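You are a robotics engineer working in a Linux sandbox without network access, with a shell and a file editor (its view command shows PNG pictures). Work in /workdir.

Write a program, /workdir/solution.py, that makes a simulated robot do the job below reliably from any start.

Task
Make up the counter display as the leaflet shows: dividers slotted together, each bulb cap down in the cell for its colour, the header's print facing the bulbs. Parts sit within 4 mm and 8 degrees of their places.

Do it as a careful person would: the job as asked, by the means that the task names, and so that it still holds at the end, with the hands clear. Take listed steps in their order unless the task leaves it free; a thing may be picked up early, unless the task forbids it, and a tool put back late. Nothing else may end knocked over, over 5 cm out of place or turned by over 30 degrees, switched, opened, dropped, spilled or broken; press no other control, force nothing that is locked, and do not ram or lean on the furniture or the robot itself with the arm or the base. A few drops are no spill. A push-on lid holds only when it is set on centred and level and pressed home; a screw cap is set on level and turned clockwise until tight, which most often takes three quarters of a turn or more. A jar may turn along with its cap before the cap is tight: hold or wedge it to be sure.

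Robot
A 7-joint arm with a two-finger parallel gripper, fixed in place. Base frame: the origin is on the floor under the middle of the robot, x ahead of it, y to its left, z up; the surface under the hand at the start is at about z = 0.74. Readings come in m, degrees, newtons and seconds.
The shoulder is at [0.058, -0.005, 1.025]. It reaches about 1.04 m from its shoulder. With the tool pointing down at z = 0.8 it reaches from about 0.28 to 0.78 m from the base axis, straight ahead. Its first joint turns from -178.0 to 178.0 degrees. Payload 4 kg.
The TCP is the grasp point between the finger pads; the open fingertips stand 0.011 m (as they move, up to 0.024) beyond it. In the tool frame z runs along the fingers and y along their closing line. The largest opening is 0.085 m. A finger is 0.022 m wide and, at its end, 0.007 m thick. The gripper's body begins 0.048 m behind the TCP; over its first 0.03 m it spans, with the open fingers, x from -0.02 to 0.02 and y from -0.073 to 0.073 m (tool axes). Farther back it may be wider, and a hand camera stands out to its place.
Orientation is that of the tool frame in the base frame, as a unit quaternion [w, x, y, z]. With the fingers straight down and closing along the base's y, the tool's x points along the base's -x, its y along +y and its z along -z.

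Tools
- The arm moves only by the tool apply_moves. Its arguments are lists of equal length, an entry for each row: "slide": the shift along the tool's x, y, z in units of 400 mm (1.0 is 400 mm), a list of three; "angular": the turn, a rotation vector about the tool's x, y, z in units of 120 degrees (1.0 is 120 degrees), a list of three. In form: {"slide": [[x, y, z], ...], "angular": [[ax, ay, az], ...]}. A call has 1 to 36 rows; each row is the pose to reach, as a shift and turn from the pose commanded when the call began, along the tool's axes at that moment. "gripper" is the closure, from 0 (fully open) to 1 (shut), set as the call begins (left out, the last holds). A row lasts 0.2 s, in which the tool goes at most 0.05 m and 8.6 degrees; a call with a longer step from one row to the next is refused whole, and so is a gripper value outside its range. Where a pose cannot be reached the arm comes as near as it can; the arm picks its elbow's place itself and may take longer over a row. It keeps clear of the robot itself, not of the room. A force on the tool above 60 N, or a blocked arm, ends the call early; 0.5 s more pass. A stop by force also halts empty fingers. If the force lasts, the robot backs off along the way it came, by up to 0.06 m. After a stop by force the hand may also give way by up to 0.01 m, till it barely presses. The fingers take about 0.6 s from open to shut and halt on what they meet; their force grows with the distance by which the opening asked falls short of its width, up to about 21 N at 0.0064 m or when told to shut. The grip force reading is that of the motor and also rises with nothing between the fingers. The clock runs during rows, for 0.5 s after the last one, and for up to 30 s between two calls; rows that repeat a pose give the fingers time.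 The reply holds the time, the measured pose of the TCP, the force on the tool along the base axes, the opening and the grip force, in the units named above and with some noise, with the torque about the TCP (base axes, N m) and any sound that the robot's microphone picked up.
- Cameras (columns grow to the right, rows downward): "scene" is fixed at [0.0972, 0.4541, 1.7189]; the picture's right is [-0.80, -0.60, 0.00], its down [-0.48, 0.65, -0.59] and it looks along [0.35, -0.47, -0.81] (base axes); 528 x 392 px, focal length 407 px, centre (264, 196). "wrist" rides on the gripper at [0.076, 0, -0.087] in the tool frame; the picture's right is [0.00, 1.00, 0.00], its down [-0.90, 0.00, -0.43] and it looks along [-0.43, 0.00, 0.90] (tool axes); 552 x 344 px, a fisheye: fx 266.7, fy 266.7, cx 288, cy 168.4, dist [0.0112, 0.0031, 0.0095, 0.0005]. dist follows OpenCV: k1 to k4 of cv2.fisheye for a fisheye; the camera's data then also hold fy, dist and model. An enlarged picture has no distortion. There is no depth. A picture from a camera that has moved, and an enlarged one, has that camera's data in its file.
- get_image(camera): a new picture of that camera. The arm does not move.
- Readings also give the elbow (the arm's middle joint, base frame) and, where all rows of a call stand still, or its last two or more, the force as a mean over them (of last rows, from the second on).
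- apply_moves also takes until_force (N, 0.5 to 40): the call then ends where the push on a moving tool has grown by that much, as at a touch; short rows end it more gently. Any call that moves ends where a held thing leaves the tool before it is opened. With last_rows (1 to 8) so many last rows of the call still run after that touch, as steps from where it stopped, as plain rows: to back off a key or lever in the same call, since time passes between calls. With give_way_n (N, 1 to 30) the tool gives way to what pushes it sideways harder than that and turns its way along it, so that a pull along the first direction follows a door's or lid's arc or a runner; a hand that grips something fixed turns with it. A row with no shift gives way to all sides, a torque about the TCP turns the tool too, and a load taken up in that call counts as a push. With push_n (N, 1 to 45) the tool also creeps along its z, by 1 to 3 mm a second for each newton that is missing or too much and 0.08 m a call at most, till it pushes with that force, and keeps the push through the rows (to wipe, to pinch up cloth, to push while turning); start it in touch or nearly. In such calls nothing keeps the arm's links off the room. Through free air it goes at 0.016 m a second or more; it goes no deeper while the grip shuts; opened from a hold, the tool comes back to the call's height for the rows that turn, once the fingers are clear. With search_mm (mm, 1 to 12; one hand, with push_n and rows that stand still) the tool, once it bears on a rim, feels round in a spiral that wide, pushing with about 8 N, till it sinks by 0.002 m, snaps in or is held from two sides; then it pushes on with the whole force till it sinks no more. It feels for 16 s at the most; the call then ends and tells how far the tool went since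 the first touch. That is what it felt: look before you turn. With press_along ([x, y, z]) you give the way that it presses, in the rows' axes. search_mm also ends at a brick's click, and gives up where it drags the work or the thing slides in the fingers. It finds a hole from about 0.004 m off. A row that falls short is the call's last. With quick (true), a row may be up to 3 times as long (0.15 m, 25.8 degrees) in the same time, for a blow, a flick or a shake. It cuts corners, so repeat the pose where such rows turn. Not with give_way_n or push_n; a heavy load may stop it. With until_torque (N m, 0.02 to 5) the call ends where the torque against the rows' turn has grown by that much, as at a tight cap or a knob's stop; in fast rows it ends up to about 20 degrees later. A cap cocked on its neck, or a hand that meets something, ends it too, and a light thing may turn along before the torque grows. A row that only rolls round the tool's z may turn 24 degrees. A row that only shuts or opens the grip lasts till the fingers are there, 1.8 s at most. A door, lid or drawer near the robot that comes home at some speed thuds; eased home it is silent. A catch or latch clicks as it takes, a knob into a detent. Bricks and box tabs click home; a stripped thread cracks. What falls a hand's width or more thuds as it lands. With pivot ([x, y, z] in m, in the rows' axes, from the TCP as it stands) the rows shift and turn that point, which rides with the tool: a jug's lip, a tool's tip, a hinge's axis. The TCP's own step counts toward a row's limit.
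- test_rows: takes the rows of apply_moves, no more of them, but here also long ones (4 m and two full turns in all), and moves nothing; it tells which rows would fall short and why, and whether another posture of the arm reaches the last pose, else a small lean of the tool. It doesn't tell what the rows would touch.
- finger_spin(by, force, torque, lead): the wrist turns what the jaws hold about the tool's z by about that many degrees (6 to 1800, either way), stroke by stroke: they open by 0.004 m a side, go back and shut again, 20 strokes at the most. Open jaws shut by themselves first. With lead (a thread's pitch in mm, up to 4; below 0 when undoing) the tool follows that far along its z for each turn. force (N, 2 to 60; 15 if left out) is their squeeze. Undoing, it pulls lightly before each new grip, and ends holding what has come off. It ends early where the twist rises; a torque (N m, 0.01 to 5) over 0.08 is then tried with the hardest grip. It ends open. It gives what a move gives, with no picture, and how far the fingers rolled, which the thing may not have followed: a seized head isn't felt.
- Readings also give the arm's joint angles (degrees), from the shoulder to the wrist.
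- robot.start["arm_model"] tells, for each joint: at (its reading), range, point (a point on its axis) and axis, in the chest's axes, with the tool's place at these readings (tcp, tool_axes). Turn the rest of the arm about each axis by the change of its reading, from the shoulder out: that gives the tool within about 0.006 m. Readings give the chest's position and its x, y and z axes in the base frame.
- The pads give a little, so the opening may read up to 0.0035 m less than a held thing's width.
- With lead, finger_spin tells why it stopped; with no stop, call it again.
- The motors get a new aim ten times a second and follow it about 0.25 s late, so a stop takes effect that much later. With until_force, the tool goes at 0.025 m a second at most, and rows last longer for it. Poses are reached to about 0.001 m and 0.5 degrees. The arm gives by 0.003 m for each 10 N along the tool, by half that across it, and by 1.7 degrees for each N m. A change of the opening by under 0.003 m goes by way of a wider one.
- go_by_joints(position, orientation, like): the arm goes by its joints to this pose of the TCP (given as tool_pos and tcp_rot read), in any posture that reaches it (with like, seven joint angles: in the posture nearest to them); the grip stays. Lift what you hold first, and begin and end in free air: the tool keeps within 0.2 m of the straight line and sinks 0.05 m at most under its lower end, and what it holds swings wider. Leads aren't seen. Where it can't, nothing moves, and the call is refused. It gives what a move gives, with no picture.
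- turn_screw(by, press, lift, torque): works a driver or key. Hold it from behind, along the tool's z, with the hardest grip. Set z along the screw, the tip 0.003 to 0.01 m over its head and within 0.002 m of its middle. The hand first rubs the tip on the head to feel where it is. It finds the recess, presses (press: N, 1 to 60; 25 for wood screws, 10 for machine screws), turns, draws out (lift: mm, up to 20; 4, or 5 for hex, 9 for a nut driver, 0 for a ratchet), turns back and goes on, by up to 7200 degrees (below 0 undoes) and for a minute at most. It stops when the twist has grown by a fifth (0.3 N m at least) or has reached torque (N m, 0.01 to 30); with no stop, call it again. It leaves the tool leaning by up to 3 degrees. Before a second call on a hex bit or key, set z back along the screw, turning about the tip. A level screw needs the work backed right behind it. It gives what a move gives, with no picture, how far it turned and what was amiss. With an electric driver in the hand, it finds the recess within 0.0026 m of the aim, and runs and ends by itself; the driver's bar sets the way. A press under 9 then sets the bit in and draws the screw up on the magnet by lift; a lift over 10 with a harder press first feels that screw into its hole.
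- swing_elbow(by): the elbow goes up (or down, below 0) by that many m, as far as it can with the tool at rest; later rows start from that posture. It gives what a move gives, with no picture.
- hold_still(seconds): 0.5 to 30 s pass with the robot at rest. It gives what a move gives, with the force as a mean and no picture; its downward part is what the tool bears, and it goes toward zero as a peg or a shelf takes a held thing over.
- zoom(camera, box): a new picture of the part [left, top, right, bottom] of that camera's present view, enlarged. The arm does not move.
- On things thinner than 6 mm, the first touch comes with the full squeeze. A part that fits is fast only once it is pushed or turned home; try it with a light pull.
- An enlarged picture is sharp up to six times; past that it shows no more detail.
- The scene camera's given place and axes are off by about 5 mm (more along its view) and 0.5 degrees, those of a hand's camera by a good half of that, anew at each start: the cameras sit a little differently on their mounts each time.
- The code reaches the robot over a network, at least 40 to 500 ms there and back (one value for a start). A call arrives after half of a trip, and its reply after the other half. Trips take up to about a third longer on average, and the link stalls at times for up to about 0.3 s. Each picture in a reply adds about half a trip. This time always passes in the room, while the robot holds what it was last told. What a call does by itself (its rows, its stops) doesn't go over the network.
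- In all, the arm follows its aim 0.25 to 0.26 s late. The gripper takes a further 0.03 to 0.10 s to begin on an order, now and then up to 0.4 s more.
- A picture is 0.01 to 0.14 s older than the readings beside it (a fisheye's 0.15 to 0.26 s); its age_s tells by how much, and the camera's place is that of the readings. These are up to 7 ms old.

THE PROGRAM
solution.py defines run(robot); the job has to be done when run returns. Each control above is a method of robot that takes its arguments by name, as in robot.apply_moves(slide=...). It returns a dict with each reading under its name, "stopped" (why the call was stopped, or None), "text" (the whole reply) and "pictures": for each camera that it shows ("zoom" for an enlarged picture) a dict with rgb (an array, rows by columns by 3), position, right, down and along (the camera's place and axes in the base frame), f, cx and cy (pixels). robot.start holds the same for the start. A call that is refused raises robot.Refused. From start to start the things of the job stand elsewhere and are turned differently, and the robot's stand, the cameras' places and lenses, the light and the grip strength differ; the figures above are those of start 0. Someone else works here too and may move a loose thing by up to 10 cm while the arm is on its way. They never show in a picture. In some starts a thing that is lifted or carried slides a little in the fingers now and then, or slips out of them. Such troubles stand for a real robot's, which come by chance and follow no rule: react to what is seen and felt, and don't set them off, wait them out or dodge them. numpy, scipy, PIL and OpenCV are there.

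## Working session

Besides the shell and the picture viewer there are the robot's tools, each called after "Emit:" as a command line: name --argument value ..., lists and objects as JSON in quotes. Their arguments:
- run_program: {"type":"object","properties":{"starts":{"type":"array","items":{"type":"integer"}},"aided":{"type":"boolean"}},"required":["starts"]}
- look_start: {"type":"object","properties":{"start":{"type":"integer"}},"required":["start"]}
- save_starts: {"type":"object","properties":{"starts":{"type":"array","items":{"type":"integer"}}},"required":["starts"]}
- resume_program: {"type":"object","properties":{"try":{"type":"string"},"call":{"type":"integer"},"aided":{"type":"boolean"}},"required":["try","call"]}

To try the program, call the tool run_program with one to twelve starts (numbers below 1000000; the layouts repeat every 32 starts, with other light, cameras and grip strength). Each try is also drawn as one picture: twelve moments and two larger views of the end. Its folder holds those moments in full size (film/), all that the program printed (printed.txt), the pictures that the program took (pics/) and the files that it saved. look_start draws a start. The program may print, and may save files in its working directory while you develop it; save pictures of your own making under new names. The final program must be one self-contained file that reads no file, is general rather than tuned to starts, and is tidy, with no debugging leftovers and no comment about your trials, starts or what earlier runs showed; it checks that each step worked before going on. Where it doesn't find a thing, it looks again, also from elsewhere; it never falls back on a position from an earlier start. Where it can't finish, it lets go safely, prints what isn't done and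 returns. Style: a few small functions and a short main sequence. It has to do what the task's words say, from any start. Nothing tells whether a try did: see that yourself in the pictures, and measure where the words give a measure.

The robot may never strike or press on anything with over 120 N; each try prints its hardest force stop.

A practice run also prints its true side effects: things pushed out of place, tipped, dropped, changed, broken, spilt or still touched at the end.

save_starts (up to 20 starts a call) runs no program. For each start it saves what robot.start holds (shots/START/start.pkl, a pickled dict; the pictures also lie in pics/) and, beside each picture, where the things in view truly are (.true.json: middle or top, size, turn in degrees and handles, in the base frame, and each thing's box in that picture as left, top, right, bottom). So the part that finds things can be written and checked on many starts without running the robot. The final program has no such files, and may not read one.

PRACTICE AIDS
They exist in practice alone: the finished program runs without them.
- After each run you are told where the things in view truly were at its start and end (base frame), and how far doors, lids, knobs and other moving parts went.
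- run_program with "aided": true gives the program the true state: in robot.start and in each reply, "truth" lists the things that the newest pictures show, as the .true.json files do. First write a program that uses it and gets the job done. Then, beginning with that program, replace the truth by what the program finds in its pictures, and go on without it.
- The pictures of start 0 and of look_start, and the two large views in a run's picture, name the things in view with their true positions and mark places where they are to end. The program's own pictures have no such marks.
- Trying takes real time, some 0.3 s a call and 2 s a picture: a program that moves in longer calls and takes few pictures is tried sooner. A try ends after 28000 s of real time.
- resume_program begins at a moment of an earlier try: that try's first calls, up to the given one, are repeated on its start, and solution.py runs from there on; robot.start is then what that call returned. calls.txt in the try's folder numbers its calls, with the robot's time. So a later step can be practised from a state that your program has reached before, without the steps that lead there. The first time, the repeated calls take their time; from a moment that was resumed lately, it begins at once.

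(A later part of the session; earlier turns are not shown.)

View /workdir/runs/003_start0/film.png

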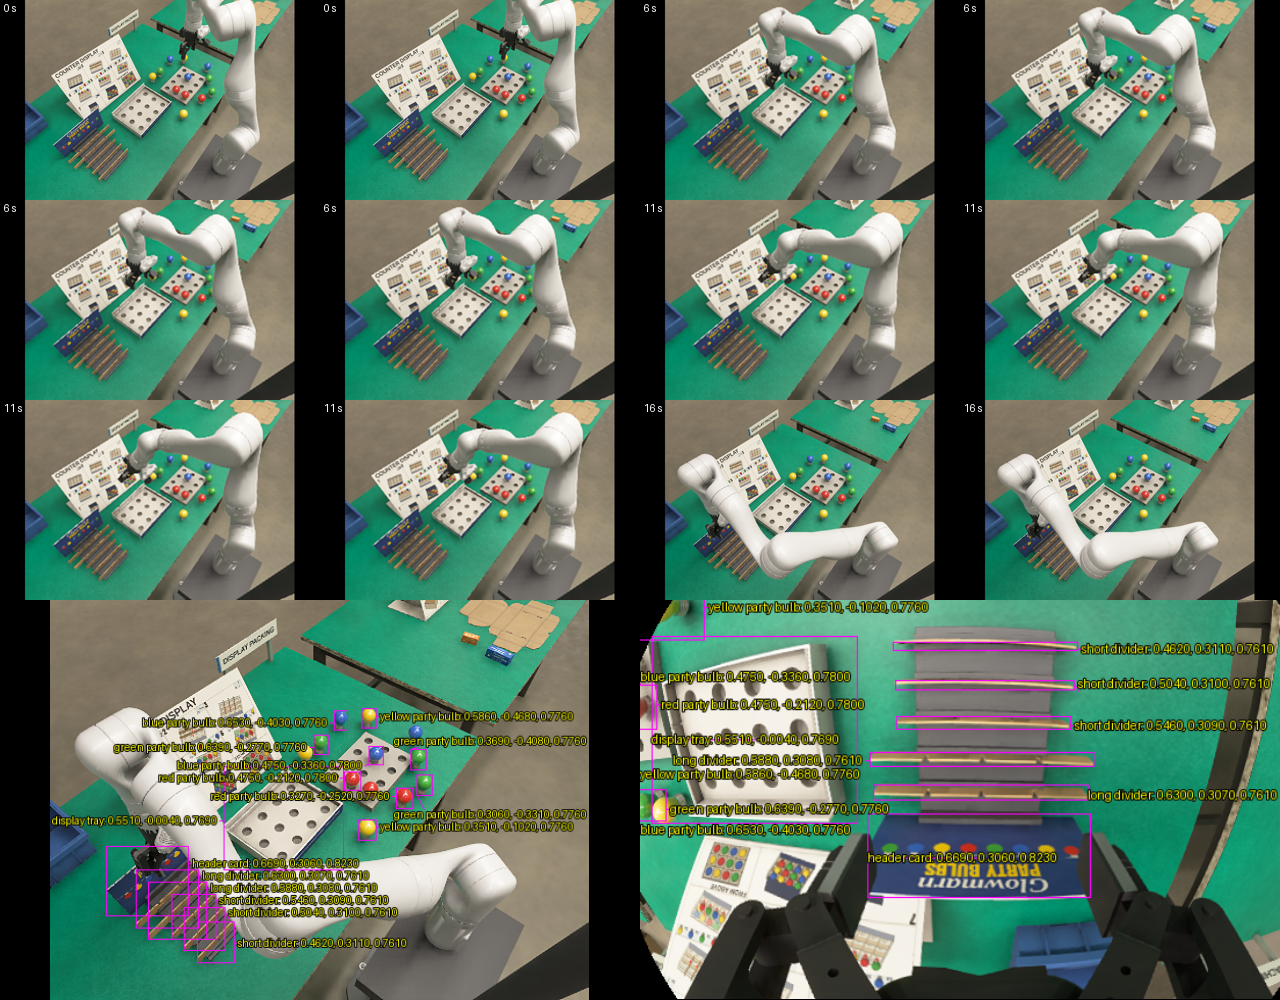

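```bash
cd /workdir && cat > mont.py <<'EOF'
import sys,cv2,numpy as np
def mont(out,files,cols=2,scale=1.0):
    ims=[cv2.imread(f) if isinstance(f,str) else f for f in files]
    ims=[cv2.resize(i,None,fx=scale,fy=scale,interpolation=cv2.INTER_CUBIC if scale>1 else cv2.INTER_AREA) for i in ims]
    h=max(i.shape[0] for i in ims); w=max(i.shape[1] for i in ims)
    rows=(len(ims)+cols-1)//cols
    M=np.zeros((rows*h,cols*w,3),np.uint8)
    for k,i in enumerate(ims):
        M[k//cols*h:k//cols*h+i.shape[0],k%cols*w:k%cols*w+i.shape[1]]=i
        if isinstance(files[k],str): cv2.putText(M,files[k].split('/')[-1][:-4],(k%cols*w+3,k//cols*h+14),0,0.5,(0,0,255),1)
    cv2.imwrite(out,M)
if __name__=='__main__':
    mont(sys.argv[1],sys.argv[4:],int(sys.argv[2]),float(sys.argv[3]))
EOF
P=runs/003_start0/pics; python3 mont.py v/a.png 2 1.5 $P/00[1-4]_zoom.png; python3 mont.py v/b.png 3 1 $P/006_wrist.png $P/008_zoom.png $P/010_wrist.png $P/011_zoom.png $P/018_wrist.png $P/019_zoom.png
```

```text
(no output)
```

View /workdir/v/a.png

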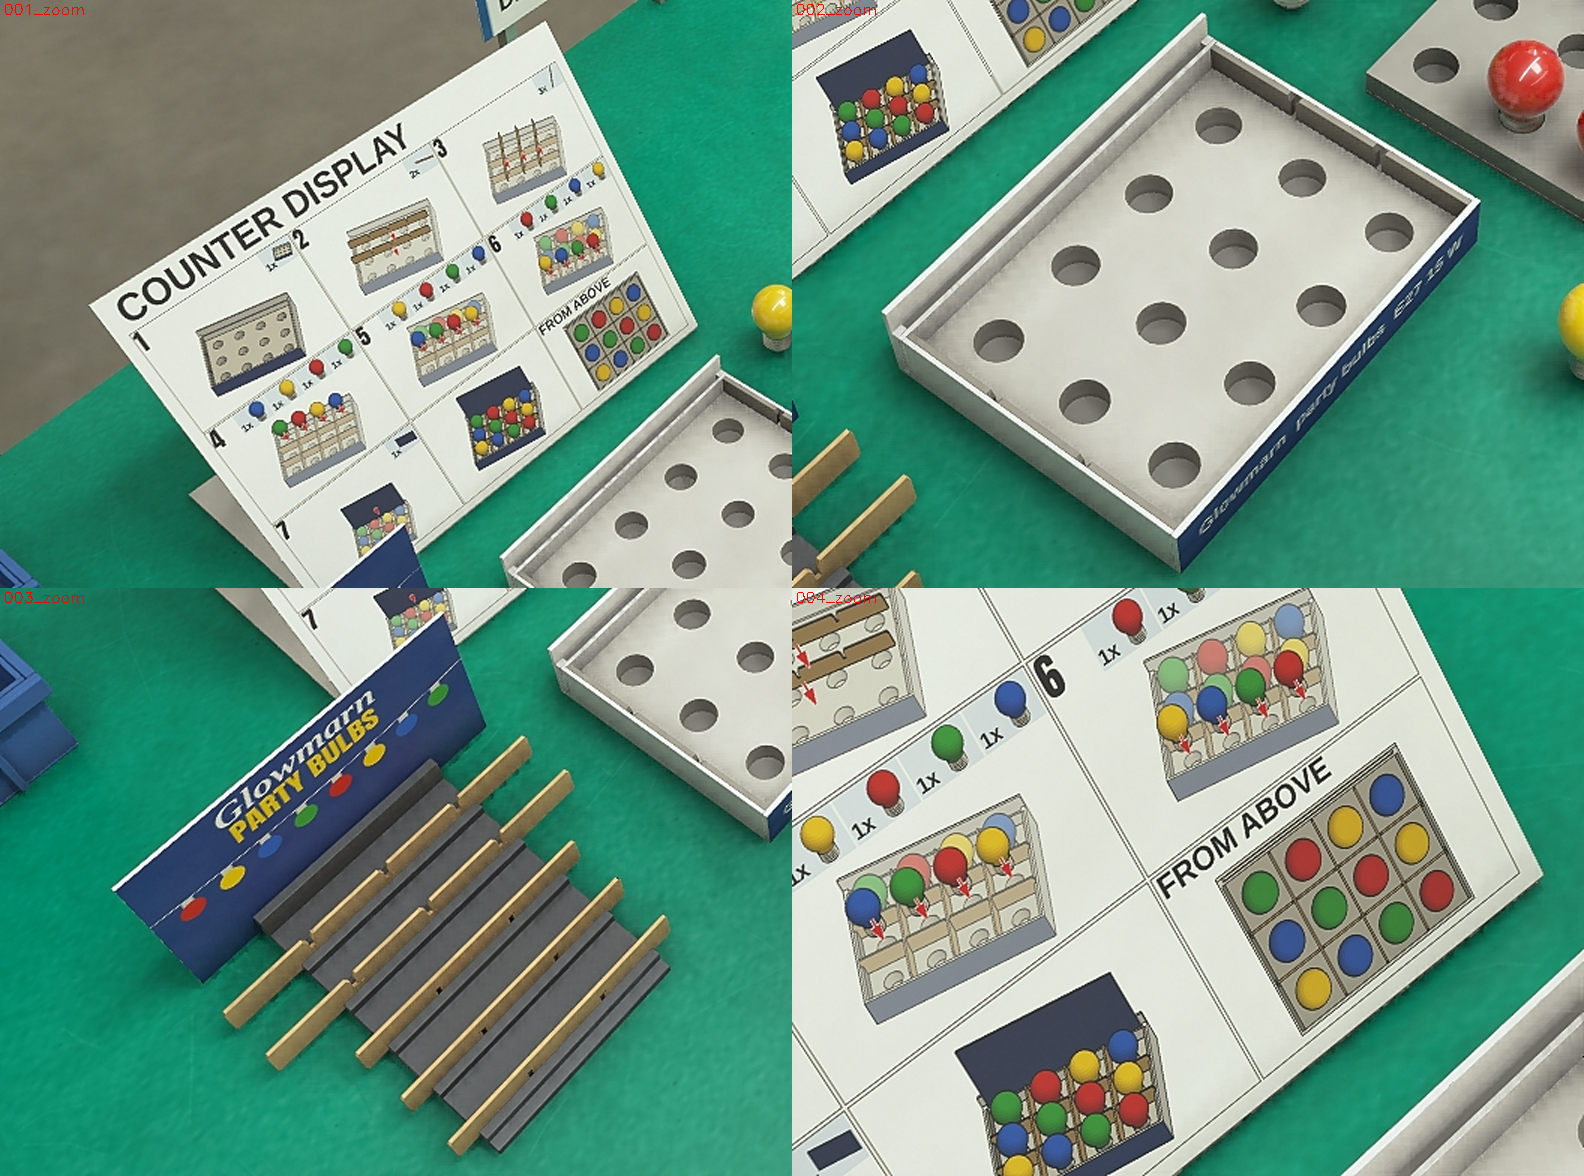

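View /workdir/v/b.png

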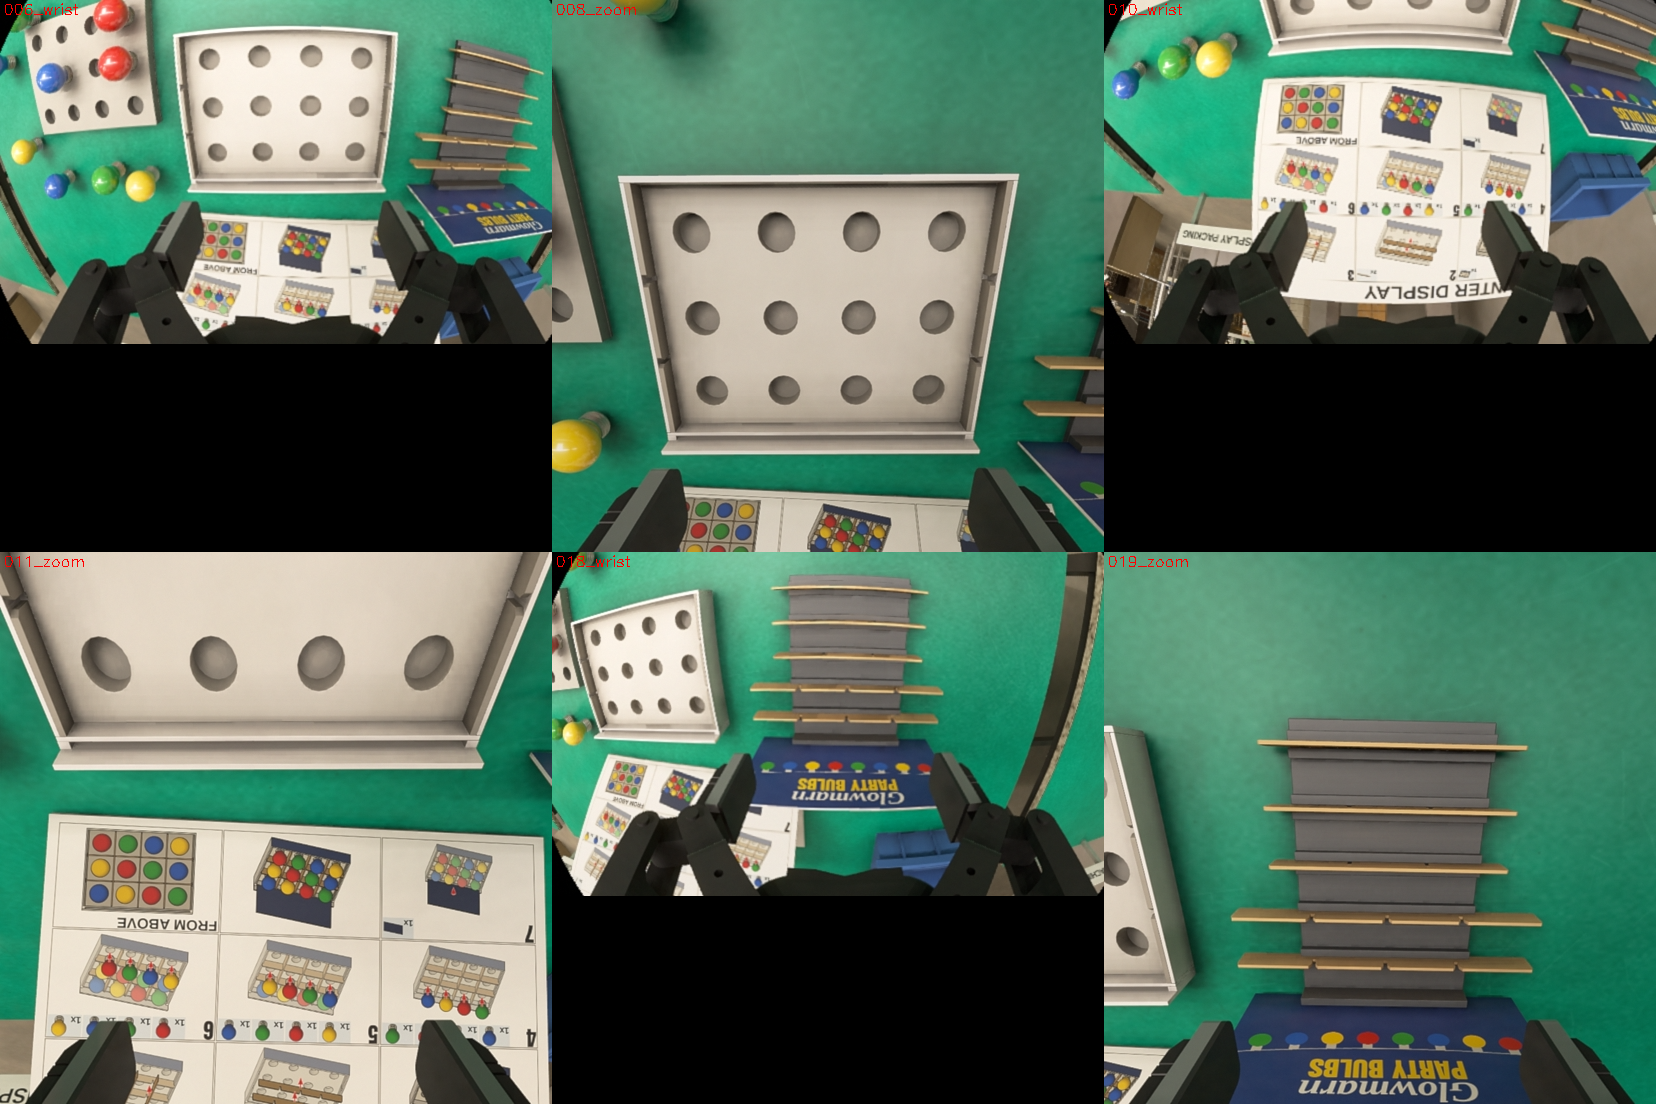

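```bash
mkdir -p /workdir/dev && cd /workdir && cat > dev/base.py <<'EOF'
import numpy as np, json, cv2, pickle
from scipy.spatial.transform import Rotation as Rot
np.set_printoptions(precision=4,suppress=True,linewidth=160)
def rot_of(q): return Rot.from_quat([q[1],q[2],q[3],q[0]]).as_matrix()
def rz(a): return Rot.from_euler('z',a,degrees=True).as_matrix()
def ry(a): return Rot.from_euler('y',a,degrees=True).as_matrix()
def rx(a): return Rot.from_euler('x',a,degrees=True).as_matrix()
def down(yaw,pitch=0): return rz(yaw)@np.diag([-1.,1,-1])@ry(pitch)
CAM=np.array([0.076,0,-0.087])
def load(path):
    d=json.load(open(path[:-4]+'.json')); d={k:(np.array(v) if isinstance(v,list) else v) for k,v in d.items()}
    d['rgb']=cv2.imread(path)[:,:,::-1].copy(); return d
def axes(p): return np.array([p['right'],p['down'],p['along']])
def project(p,P):
    c=(np.atleast_2d(P)-p['position'])@axes(p).T
    if p.get('model')=='fisheye':
        r=np.hypot(c[:,0],c[:,1]); t=np.arctan2(r,c[:,2]); k=p['dist']
        td=t*(1+k[0]*t**2+k[1]*t**4+k[2]*t**6+k[3]*t**8); xy=c[:,:2]*(td/np.maximum(r,1e-9))[:,None]
    else: xy=c[:,:2]/c[:,2:]
    return xy*p['f']+[p['cx'],p['cy']]
def rays(p,uv):
    xy=(np.atleast_2d(uv)-[p['cx'],p['cy']])/p['f']
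    if p.get('model')=='fisheye':
        td=np.hypot(*xy.T); t=td.copy(); k=p['dist']
        for _ in range(10): t=td/(1+k[0]*t**2+k[1]*t**4+k[2]*t**6+k[3]*t**8)
        c=np.c_[xy*(np.sin(t)/np.maximum(td,1e-9))[:,None],np.cos(t)]
    else: c=np.c_[xy,np.ones(len(xy))]
    c=c@axes(p); return c/np.linalg.norm(c,axis=1)[:,None]
def on_z(p,uv,z):
    d=rays(p,uv); return p['position']+d*((z-p['position'][2])/d[:,2])[:,None]
class Arm:
    def __init__(s,robot):
        s.r=robot; s.last=robot.start
    @property
    def p(s): return np.array(s.last['tool_pos'])
    @property
    def R(s): return rot_of(s.last['tcp_rot'])
    def go(s,p,R,step=0.045,hold=1,**kw):
        p=np.array(p,float)
        d=s.R.T@(p-s.p); rv=Rot.from_matrix(s.R.T@R).as_rotvec(degrees=True)
        n=int(max(1,np.ceil(np.linalg.norm(d)/step),np.ceil(np.linalg.norm(rv)/8)))
        f=np.r_[np.arange(1,n+1)/n,[1]*hold]
        s.last=s.r.apply_moves(slide=[list(d*k/0.4) for k in f],angular=[list(rv*k/120) for k in f],**kw)
        l=s.last
        print('t',l['clock'],'err mm',np.round((s.p-p)*1000,1),'deg',np.round(Rot.from_matrix(s.R@R.T).as_rotvec(degrees=True),2),'F',l['force'],'T',l['torque'],'w',l['gripper_width'],l['grip_force'],'j',l['joint angles'],l['stopped'],[x for x in l['text'].split('\n') if x.split(':')[0] not in ('clock','tool_pos','tcp_rot','force','torque','gripper_width','grip_force','joint angles','elbow','chest position','chest axes')])
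        return s.last
    def cam(s):
        R=s.R; a=0.4456
        return dict(position=s.p+R@CAM,right=R[:,1],down=R@[-np.cos(a),0,-np.sin(a)],along=R@[-np.sin(a),0,np.cos(a)],f=266.7,cx=288,cy=168.4,model='fisheye',dist=[0.0112,0.0031,0.0095,0.0005])
    def zoom(s,P,half):
        u,v=project(s.cam(),np.array(P,float))[0]
        box=[int(max(0,u-half)),int(max(0,v-half)),int(min(552,u+half)),int(min(344,v+half))]
        r=s.r.zoom(camera='wrist',box=box); print('zoom',box,r['text']); return r['pictures']['zoom']
    def view(s,T,yaw,pitch,dist,**kw):
        R=down(yaw,pitch); a=np.radians(18)
        c=np.array(T)-dist*(R@[-np.sin(a),0,np.cos(a)])
        return s.go(c-R@CAM,R,**kw)
EOF
cat > solution.py <<'EOF'
import sys; sys.path.insert(0,'/workdir/dev')
from base import *
def run(robot):
    a=Arm(robot)
    T=np.array([0.551,-0.004,0.76])
    a.go([0.5,-0.1,1.02],down(60))
    for yaw,pitch in ((30,10),(90,10),(180,18),(270,10)):
        a.view(T,yaw,pitch,0.30); a.view(T,yaw,pitch,0.30)
        a.zoom(T,120)
    # close-ups
    P=[0.551-0.036,-0.004+0.126,0.78]
    a.view(P,180,18,0.2); a.zoom(P,30)
    a.view(P,90,-15,0.2); a.zoom(P,30)
    P=[0.551+0.095,-0.004+0.12,0.785]
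    a.view(P,90,18,0.2); a.zoom(P,30)
    P=[0.551+0.095,-0.004-0.12,0.785]
    a.view(P,90,18,0.2); a.zoom(P,30)
    a.go([0.5,0.1,1.0],down(90))
    P=[0.55,0.235,0.76]
    a.view(P,90,-30,0.28); a.zoom(P,120); a.zoom([0.66,0.235,0.76],40); a.zoom([0.53,0.235,0.76],40)
    a.go([0.45,0.25,1.0],down(60))
    P=[0.55,0.31,0.76]
    a.view(P,50,-25,0.28); a.zoom(P,120); a.zoom([0.462,0.33,0.76],40); a.zoom([0.588,0.31,0.76],40)
    a.go([0.45,0.0,1.0],down(60))
    P=[0.351,-0.102,0.776]
    a.view(P,200,-20,0.2); a.zoom(P,60)
EOF
```

```text
(no output)
```

Emit:
run_program --starts '[0]'

```text
start 0: the program ran to its end; ended at 56 s after 34 calls; force stops 0; side effects: none; picture: runs/004_start0/film.png
truly, at the start (base frame, m): display tray middle [0.551, -0.004, 0.769], turned -90.0 degrees; long divider middle [0.588, 0.308, 0.761], turned -91.0 degrees; long divider middle [0.63, 0.307, 0.761], turned -91.0 degrees; short divider middle [0.462, 0.311, 0.761], turned -91.0 degrees; short divider middle [0.504, 0.31, 0.761], turned -91.0 degrees; short divider middle [0.546, 0.309, 0.761], turned -91.0 degrees; header card middle [0.669, 0.306, 0.823], turned -91.0 degrees; yellow party bulb middle [0.586, -0.468, 0.776], turned -158.0 degrees; blue party bulb middle [0.653, -0.403, 0.776], turned -90.0 degrees; green party bulb middle [0.306, -0.331, 0.776], turned -177.0 degrees; red party bulb middle [0.327, -0.252, 0.776], turned -65.0 degrees; blue party bulb middle [0.475, -0.336, 0.78], turned -90.0 degrees; green party bulb middle [0.369, -0.408, 0.776], turned 4.0 degrees; red party bulb middle [0.475, -0.212, 0.78], turned -90.0 degrees; yellow party bulb middle [0.351, -0.102, 0.776], turned 152.0 degrees; green party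 bulb middle [0.639, -0.277, 0.776], turned 79.0 degrees
truly, at the end (base frame, m): display tray middle [0.551, -0.004, 0.769], turned -90.0 degrees; long divider middle [0.588, 0.308, 0.761], turned -91.0 degrees; long divider middle [0.63, 0.307, 0.761], turned -91.0 degrees; short divider middle [0.462, 0.311, 0.761], turned -91.0 degrees; short divider middle [0.504, 0.31, 0.761], turned -91.0 degrees; short divider middle [0.546, 0.309, 0.761], turned -91.0 degrees; header card middle [0.669, 0.306, 0.823], turned -91.0 degrees; green party bulb middle [0.306, -0.331, 0.776], turned -177.0 degrees; red party bulb middle [0.327, -0.252, 0.776], turned -65.0 degrees; blue party bulb middle [0.475, -0.336, 0.78], turned -90.0 degrees; green party bulb middle [0.369, -0.408, 0.776], turned 4.0 degrees; red party bulb middle [0.475, -0.212, 0.78], turned -90.0 degrees; yellow party bulb middle [0.351, -0.102, 0.776], turned 152.0 degrees; green party bulb middle [0.639, -0.277, 0.776], turned 79.0 degrees; red party bulb middle [0.413, -0.212, 0.78], turned -90.0 degrees; yellow party bulb middle [0.647, -0.212, 0.776], turned 90.0 degrees
0]"]
zoom [259, 102, 319, 162] 7.72 times; it has an f, cx and cy of its own
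t 32.3 err mm [ 0.  -0.1 -0.4] deg [-0.15 -0.08  0.01] F [-0.3, 0.4, 0.0] T [0.0, -0.02, 0.0] w 0.0851 0.1 j [39.3, 57.7, 41.0, 55.4, -16.3, 79.5, -99.4] None ["joints allow a turn about the tool's z of: [90.0, -300.0]"]
zoom [258, 103, 318, 163] 7.72 times; it has an f, cx and cy of its own
t 35.3 err mm [-0.2  0.1 -0.3] deg [ 0.02 -0.07  0.09] F [-0.3, -1.0, -0.5] T [0.0, -0.02, 0.01] w 0.0851 0.0 j [21.7, 51.0, 41.7, 71.5, -14.8, 64.0, -76.7] None ["joints allow a turn about the tool's z of: [120.0, -290.0]"]
zoom [257, 103, 317, 163] 7.72 times; it has an f, cx and cy of its own
t 38.2 err mm [-0.5  0.4 -0.2] deg [0.   0.   0.08] F [-0.4, -0.1, 0.2] T [-0.01, 0.0, 0.03] w 0.0851 0.1 j [40.7, 24.6, 41.5, 89.3, -16.8, 72.5, -86.7] None ["joints allow a turn about the tool's z of: [130.0, -330.0]"]
t 40.1 err mm [ 0.2 -0.8 -0.2] deg [ 0.08 -0.23 -0.06] F [0.0, -0.8, 0.3] T [0.02, 0.04, 0.01] w 0.0851 0.2 j [14.3, 36.4, 26.5, 93.5, -49.8, 68.1, -56.0] None ["joints allow a turn about the tool's z of: [130.0, -320.0]"]
zoom [168, 13, 408, 253] 1.89 times; it has an f, cx and cy of its own
zoom [148, 95, 228, 175] 5.68 times; it has an f, cx and cy of its own
zoom [267, 93, 347, 173] 6.62 times; it has an f, cx and cy of its own
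t 44.3 err mm [0.6 0.9 1.7] deg [-0.31  0.08 -0.25] F [0.1, -1.0, 0.1] T [0.05, -0.05, 0.02] w 0.0851 0.1 j [74.0, 36.8, 72.0, 86.6, -34.7, 82.2, -120.9] None ["joints allow a turn about the tool's z of: [80.0, -330.0]"]
t 46.2 err mm [-0.2  1.  -0.8] deg [0.2  0.09 0.34] F [0.2, -0.8, 0.6] T [0.0, -0.01, -0.03] w 0.0851 0.0 j [64.6, 31.1, 60.8, 114.1, -64.7, 47.5, -96.5] None ["joints allow a turn about the tool's z of: [80.0, -360.0]"]
zoom [166, 13, 406, 253] 1.89 times; it has an f, cx and cy of its own
zoom [329, 63, 409, 143] 5.76 times; it has an f, cx and cy of its own
zoom [220, 109, 300, 189] 6.66 times; it has an f, cx and cy of its own
t 50.5 err mm [-0.3  0.2  2. ] deg [-0.02  0.26  0.  ] F [-0.4, 0.1, -0.3] T [0.01, -0.01, 0.0] w 0.0851 0.1 j [51.1, 25.2, 73.5, 100.5, -25.1, 73.8, -91.7] None ["joints allow a turn about the tool's z of: [120.0, -290.0]"]
t 55.2 err mm [ 0.9 -0.1 -3. ] deg [ 0.28 -0.18 -0.04] F [-0.3, -0.3, -0.8] T [0.0, 0.02, -0.02] w 0.0851 0.0 j [13.0, 30.3, 30.4, 109.2, -4.1, 60.4, 38.6] None ["joints allow a turn about the tool's z of: [280.0, -220.0]"]
zoom [227, 77, 347, 197] 4.35 times; it has an f, cx and cy of its own
```

Emit:
save_starts --starts '[33,34,65,56]'

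```text
shots/33: start.pkl, pics/000_scene.true.json, pics/000_wrist.true.json
shots/34: start.pkl, pics/000_scene.true.json, pics/000_wrist.true.json
shots/65: start.pkl, pics/000_scene.true.json, pics/000_wrist.true.json
shots/56: start.pkl, pics/000_scene.true.json, pics/000_wrist.true.json
```

```bash
cd /workdir && ls runs/004_start0/pics/*.png | xargs -n1 basename | tr '\n' ' '; head -14 runs/004_start0/printed.txt | cut -c1-200; python3 -c "
import json
for s in (1,33,65,2,34,24,56):
    t=json.load(open(f'shots/{s}/pics/000_scene.true.json'))['things']
    print(s,[(x['name'][:8],x['centre'],x['yaw'],x['tilt']) for x in t if 'tray' in x['name'] or 'header' in x['name'] or x['tilt']>10])
"; F=($(ls runs/004_start0/pics/*zoom.png)); python3 mont.py v/a.png 3 1 ${F[@]:4:4} ${F[@]:14:1} ${F[@]:2:1}; python3 mont.py v/b.png 3 1 ${F[@]:8:6}
```

```text
000_scene.png 000_wrist.png 005_zoom.png 008_zoom.png 012_zoom.png 016_zoom.png 019_zoom.png 021_zoom.png 024_zoom.png 026_zoom.png 030_zoom.png 031_zoom.png 032_zoom.png 036_zoom.png 037_zoom.png 038_zoom.png 042_zoom.png t 2.6 err mm [-0.2  0.8 -0.7] deg [-0.06  0.1  -0.1 ] F [0.6, -0.1, 0.2] T [0.02, 0.02, 0.04] w 0.0851 0.0 j [-3.8, 20.8, 13.0, 86.1, -4.7, 73.6, -102.8] None ["joints allow a turn about the tool's z 
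t 4.6 err mm [ 0.5 -0.7 -0. ] deg [ 0.1  -0.11  0.02] F [0.2, 0.5, 0.3] T [0.05, 0.02, -0.03] w 0.0851 0.0 j [16.7, 38.4, 25.8, 71.4, -10.1, 81.5, -142.6] None ["joints allow a turn about the tool's z
t 6.0 err mm [0.  0.  0.3] deg [ 0.1  -0.11  0.02] F [0.6, 0.1, 0.2] T [-0.03, -0.03, -0.03] w 0.0851 0.0 j [16.8, 38.3, 25.7, 71.5, -10.1, 81.4, -142.6] None ["joints allow a turn about the tool's z 
zoom [167, 12, 407, 252] 1.89 times; it has an f, cx and cy of its own
t 9.3 err mm [0.3 0.3 1.1] deg [-0.38  0.17  0.07] F [0.5, -0.1, -0.2] T [0.02, -0.01, -0.03] w 0.0851 0.0 j [16.7, 29.9, 13.9, 84.4, 3.8, 67.4, -96.0] None ["joints allow a turn about the tool's z of
t 10.6 err mm [-0.4 -0.4 -0.2] deg [ 0.27 -0.    0.  ] F [0.9, 0.8, -0.3] T [0.03, 0.0, -0.01] w 0.0851 0.0 j [16.1, 29.7, 13.7, 84.8, 3.3, 67.0, -95.4] None ["joints allow a turn about the tool's z o
zoom [167, 12, 407, 252] 1.89 times; it has an f, cx and cy of its own
t 14.7 err mm [ 0.1 -0.1 -0.5] deg [-0.32 -0.06 -0.17] F [0.4, 0.3, -0.3] T [-0.01, 0.0, 0.0] w 0.0851 0.1 j [-8.0, 13.7, -9.0, 112.9, 4.3, 35.5, -3.6] None ["joints allow a turn about the tool's z of
t 16.0 err mm [ 0.2  0.4 -0.5] deg [0.19 0.17 0.26] F [-0.5, 0.0, 0.2] T [0.0, 0.01, 0.01] w 0.0851 0.1 j [-8.8, 13.9, -9.4, 112.6, 3.4, 36.0, -2.2] None ["joints allow a turn about the tool's z of: [
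zoom [169, 13, 409, 253] 1.89 times; it has an f, cx and cy of its own
t 20.1 err mm [-0.7  0.2  0.3] deg [ 0.06  0.02 -0.24] F [0.7, 0.8, 0.3] T [-0.02, 0.02, 0.0] w 0.0851 0.1 j [-28.9, 33.9, -33.3, 83.2, 8.4, 67.7, 86.9] None ["joints allow a turn about the tool's z o
t 21.4 err mm [ 0.8 -0.   0.3] deg [ 0.06 -0.02  0.24] F [0.6, 0.5, 0.8] T [0.03, 0.0, -0.01] w 0.0851 0.0 j [-28.9, 34.1, -33.3, 82.9, 8.5, 67.9, 87.3] None ["joints allow a turn about the tool's z o
zoom [167, 13, 407, 253] 1.89 times; it has an f, cx and cy of its own
t 25.5 err mm [-0.6 -0.5 -0.8] deg [ 0.02 -0.19 -0.11] F [-0.2, -0.2, -0.4] T [0.04, -0.01, 0.0] w 0.0851 0.1 j [36.1, 20.8, 19.2, 123.3, -2.3, 19.7, -17.2] None ["joints allow a turn about the tool's
1 [('display ', [0.584, -0.193, 0.769], -137.0, 0), ('header c', [0.885, -0.075, 0.823], -126.0, 2), ('yellow p', [0.357, -0.594, 0.759], -121.0, 76)]
33 [('display ', [0.584, -0.193, 0.769], -137.0, 0), ('header c', [0.885, -0.075, 0.823], -126.0, 2), ('yellow p', [0.357, -0.594, 0.759], -121.0, 76)]
65 [('display ', [0.584, -0.193, 0.769], -137.0, 0), ('header c', [0.885, -0.075, 0.823], -126.0, 2), ('yellow p', [0.357, -0.594, 0.759], -121.0, 76)]
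2 [('display ', [0.367, 0.421, 0.769], -56.0, 0), ('header c', [0.268, 0.754, 0.823], -36.0, 2)]
34 [('display ', [0.367, 0.421, 0.769], -56.0, 0), ('header c', [0.268, 0.754, 0.823], -36.0, 2)]
24 [('display ', [0.303, 0.515, 0.769], -45.0, 0), ('header c', [0.086, 0.806, 0.823], -30.0, 2)]
56 [('display ', [0.303, 0.515, 0.769], -45.0, 0), ('header c', [0.086, 0.806, 0.823], -30.0, 2)]
```

View /workdir/v/a.png

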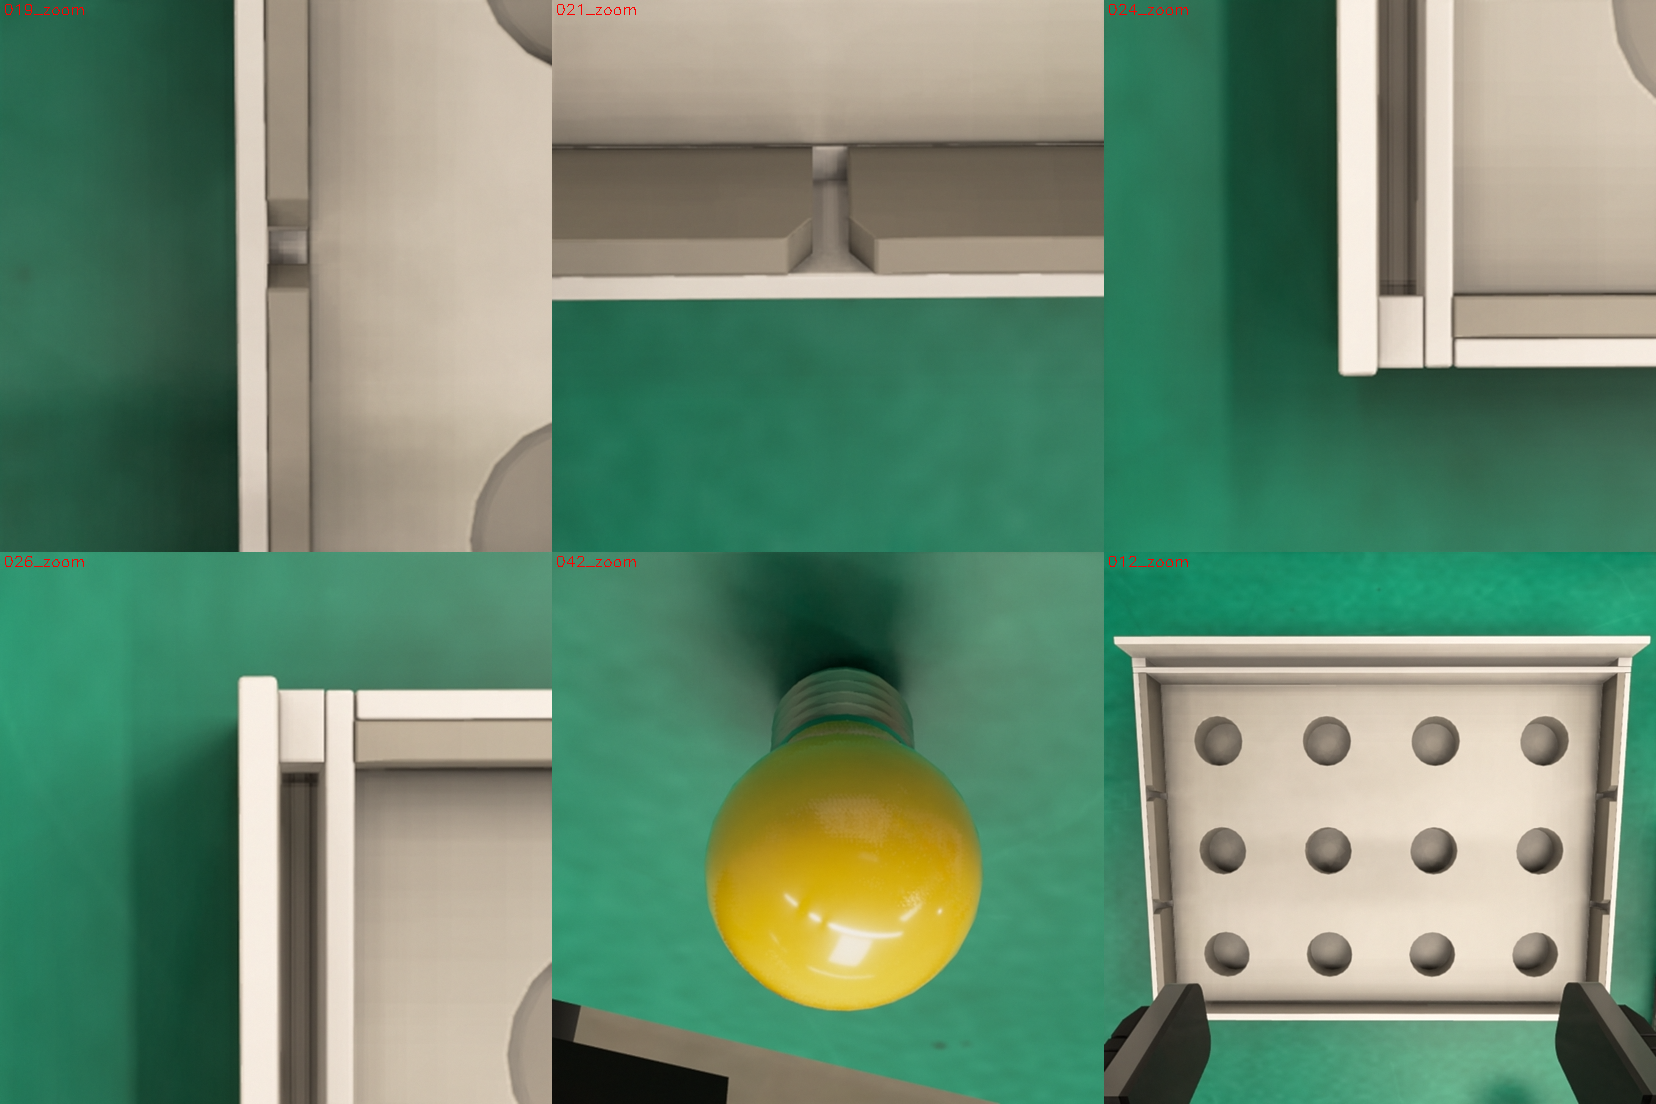

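View /workdir/v/b.png

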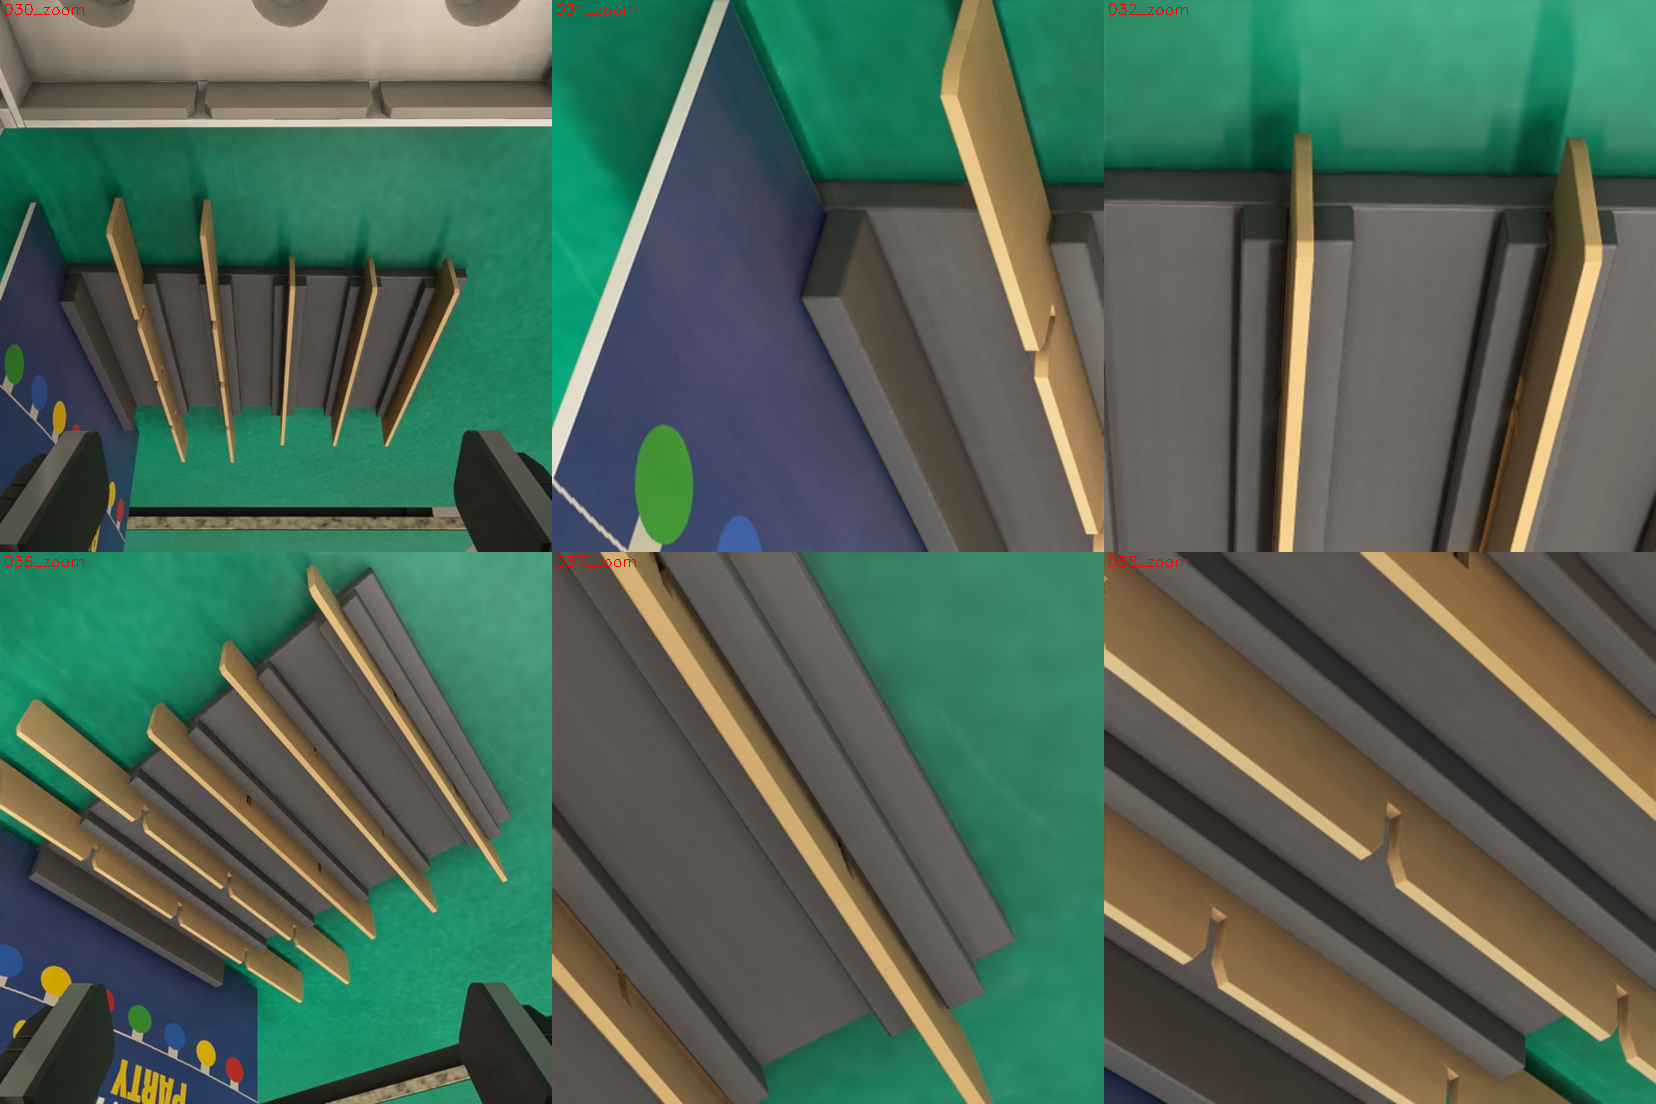

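```bash
cd /workdir && cat > dev/cal1.py <<'EOF'
import sys; sys.path.insert(0,'/workdir/dev')
from base import *
from scipy.optimize import least_squares
from scipy.ndimage import map_coordinates, gaussian_filter
D='runs/004_start0/pics/'
pics=[load(D+f'{n:03d}_zoom.png') for n in (5,8,12,16)]
def corr(p,c):
    A=axes(p); q=dict(p); q['position']=p['position']+c[:3]@A
    A2=Rot.from_rotvec(c[3:6]).as_matrix()@A
    q['right'],q['down'],q['along']=A2; return q
def model(x):
    G=np.array([[i*x[4],j*x[4],0] for i in (-1.5,-.5,.5,1.5) for j in (-1,0,1)])
    th=np.linspace(0,2*np.pi,24,endpoint=False); N=np.c_[np.cos(th),np.sin(th),0*th]
    P=(G[:,None]+x[5]*N[None]).reshape(-1,3); N=np.tile(N,(12,1))
    R=rz(x[3]); return P@R.T+x[:3],N@R.T
x=np.r_[0.546,-0.004,0.76,-90,0.062,0.0142,np.zeros(6)]
for rng in (14,8,4,2,2):
    obs=[]
    for p in pics:
        q=corr(p,x[6:]); P,N=model(x); uv=project(q,P); n=project(q,P+N*1e-3)-uv; n/=np.linalg.norm(n,axis=1)[:,None]
        g=gaussian_filter(p['rgb'].astype(float).mean(2),0.7)
        s=np.arange(-rng,rng+.01,0.1); S=uv[:,None]+n[:,None]*s[None,:,None]
        f=lambda S: map_coordinates(g,[S[...,1],S[...,0]],order=1,mode='nearest')
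        d=f(S+n[:,None]*.7)-f(S-n[:,None]*.7); k=d.argmax(1); ok=d.max(1)>6
        obs.append((uv+n*s[k][:,None],n,ok))
    def res(x):
        P,N=model(x); return np.concatenate([(((project(corr(p,x[6:]),P)-o)*n).sum(1))[ok] for p,(o,n,ok) in zip(pics,obs)])
    r=least_squares(res,x,loss='soft_l1',f_scale=0.5,x_scale='jac'); x=r.x
    print(x[:6],x[6:9]*1000,np.degrees(x[9:]),np.median(abs(r.fun)),len(r.fun))
print(np.sqrt(np.diag(np.linalg.inv(r.jac.T@r.jac)))*0.3*1000)
np.save('v/cal0.npy',x)
R=rz(x[3])
def T(P): return (P-np.r_[x[:2],0.74])@R*1000
def L(n): return corr(load(D+f'{n:03d}_zoom.png'),x[6:])
def tri(*obs):
    A=np.zeros((3,3));b=np.zeros(3)
    for n,uv in obs:
        p=L(n); d=rays(p,uv)[0]; M=np.eye(3)-np.outer(d,d); A+=M;b+=M@p['position']
    return np.linalg.solve(A,b)
print('back wall top corner',T(tri((12,(1114-1104,637-552)),(26,(239,677-552)))),T(tri((12,(1650-1104,636-552)),(24,(1340-1104,375)))))
print('notch mouth',T(tri((19,(308,288)),(21,(874-552,237)))),T(tri((19,(308,198)),(21,(785-552,238)))))
print('notch throat',T(tri((19,(308,264)),(21,(850-552,218)))),T(tri((19,(308,227)),(21,(811-552,218)))))
for z in (0.784,0.786):
  print(z)
  for n,pts in ((24,[(1378,368),(1423,368),(1425,367),(1453,367),(1378,296),(1455,337),(1455,295)]),(26,[(278,690),(324,690),(327,690),(353,690),(278,763),(356,719),(356,768)]),(19,[(237,250),(267,250)])):
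    p=L(n); pts=np.array(pts)-({24:(1104,0),26:(0,552),19:(0,0)}[n]); print(n,T(on_z(p,pts,z))[:,:2].round(1).tolist())
print(T(on_z(L(24),[(1340-1104,375),(1377-1104,375)],0.798)))
print(T(on_z(L(26),[(239,677-552),(277,677-552)],0.798)))
print(T(on_z(L(12),[(1200-1104,1014-552),(1200-1104,1020-552)],0.786)))
for n in (30,36,38,31,32): print(n,L(n)['position'],L(n)['f'])
print('long top end',tri((30,(107,235)),(31,(943-552,96))), tri((30,(184,461)),(36,(302,1001-552))),tri((30,(232,461)),(36,(349,982-552))),tri((30,(204,234)),(36,(17,734-552))))
print('short',tri((30,(457,290)),(36,(309,588-552))),tri((30,(386,445)),(36,(505,881-552))))
print('rail hdr',tri((30,(61,301)),(36,(29,877-552))),'rail',tri((30,(306,290)),(36,(198,722-552))))
print('base', tri((30,(467,278)),(36,(371,568-552))))
EOF
python3 dev/cal1.py
```

```text
[  0.5464  -0.0042   0.7641 -90.1518   0.0762   0.0163] [ -1.8374  13.9234 -71.7861] [ 0.1413  0.0181 -0.4326] 0.44221108310729373 1152
[  0.5463  -0.0042   0.7644 -89.8236   0.0767   0.0168] [ -1.208   14.0971 -73.9161] [ 0.1674  0.0628 -0.1029] 0.12400417423851749 1152
[  0.5463  -0.0042   0.7642 -90.0284   0.0774   0.017 ] [ -1.0044  14.535  -77.0593] [ 0.1673  0.1237 -0.2981] 0.11109394112428864 1152
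[  0.5463  -0.0042   0.7642 -90.1025   0.0774   0.017 ] [ -0.957   14.5293 -77.126 ] [ 0.1692  0.1413 -0.3704] 0.10249872105595047 1152
[  0.5463  -0.0042   0.7643 -90.0467   0.0775   0.017 ] [ -0.9884  14.5873 -77.3689] [ 0.1663  0.1289 -0.316 ] 0.10173472130276218 1152
[  0.0784   0.0375   0.2311 394.2857   1.2498   0.2738   0.2845   0.8915   6.0597   0.4598   1.6348   6.7032]
back wall top corner [ 66.9294  37.2388 462.6256] [-76.4776  35.6592 469.931 ]
notch mouth [-123.3676  -36.1064   39.5214] [-123.319   -24.2391   39.7047]
notch throat [-123.3042  -32.916    34.7626] [-123.2899  -27.7971   34.7038]
0.784
24 [[-135.7, 101.4], [-135.7, 95.4], [-135.5, 95.1], [-135.6, 91.3], [-126.0, 101.4], [-131.5, 91.0], [-125.9, 91.1]]
26 [[134.4, 102.1], [134.4, 96.0], [134.4, 95.6], [134.4, 92.1], [124.8, 102.1], [130.6, 91.7], [124.1, 91.7]]
19 [[-132.7, -31.0], [-128.8, -31.0]]
0.786
24 [[-135.6, 101.4], [-135.6, 95.4], [-135.5, 95.1], [-135.5, 91.4], [-126.0, 101.4], [-131.5, 91.1], [-125.9, 91.1]]
26 [[134.2, 102.1], [134.2, 96.0], [134.2, 95.6], [134.2, 92.2], [124.7, 102.1], [130.4, 91.8], [124.0, 91.8]]
19 [[-132.7, -31.0], [-128.8, -31.0]]
[[-135.973   106.2394   58.    ]
 [-135.9833  101.4925   58.    ]]
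[[135.0481 106.9144  58.    ]
 [135.0372 102.1175  58.    ]]
[[-130.5429 -117.3573   46.    ]
 [-130.7561 -121.8673   46.    ]]
30 [ 0.5505 -0.0299  1.0025] 504.6
36 [0.396  0.1242 1.0236] 504.3
38 [0.396  0.1242 1.0236] 1776.3
31 [ 0.5504 -0.0298  1.0026] 1514.9
32 [ 0.5504 -0.0297  1.0025] 1765.5
long top end [0.5857 0.041  0.9215] [0.6466 0.4553 0.788 ] [0.5972 0.4603 0.7854] [0.5865 0.1473 0.7946]
short [0.438  0.1926 0.7916] [0.4419 0.4234 0.7844]
rail hdr [0.6837 0.2053 0.7895] rail [0.5269 0.2106 0.7724]
base [0.4178 0.2136 0.7607]
```

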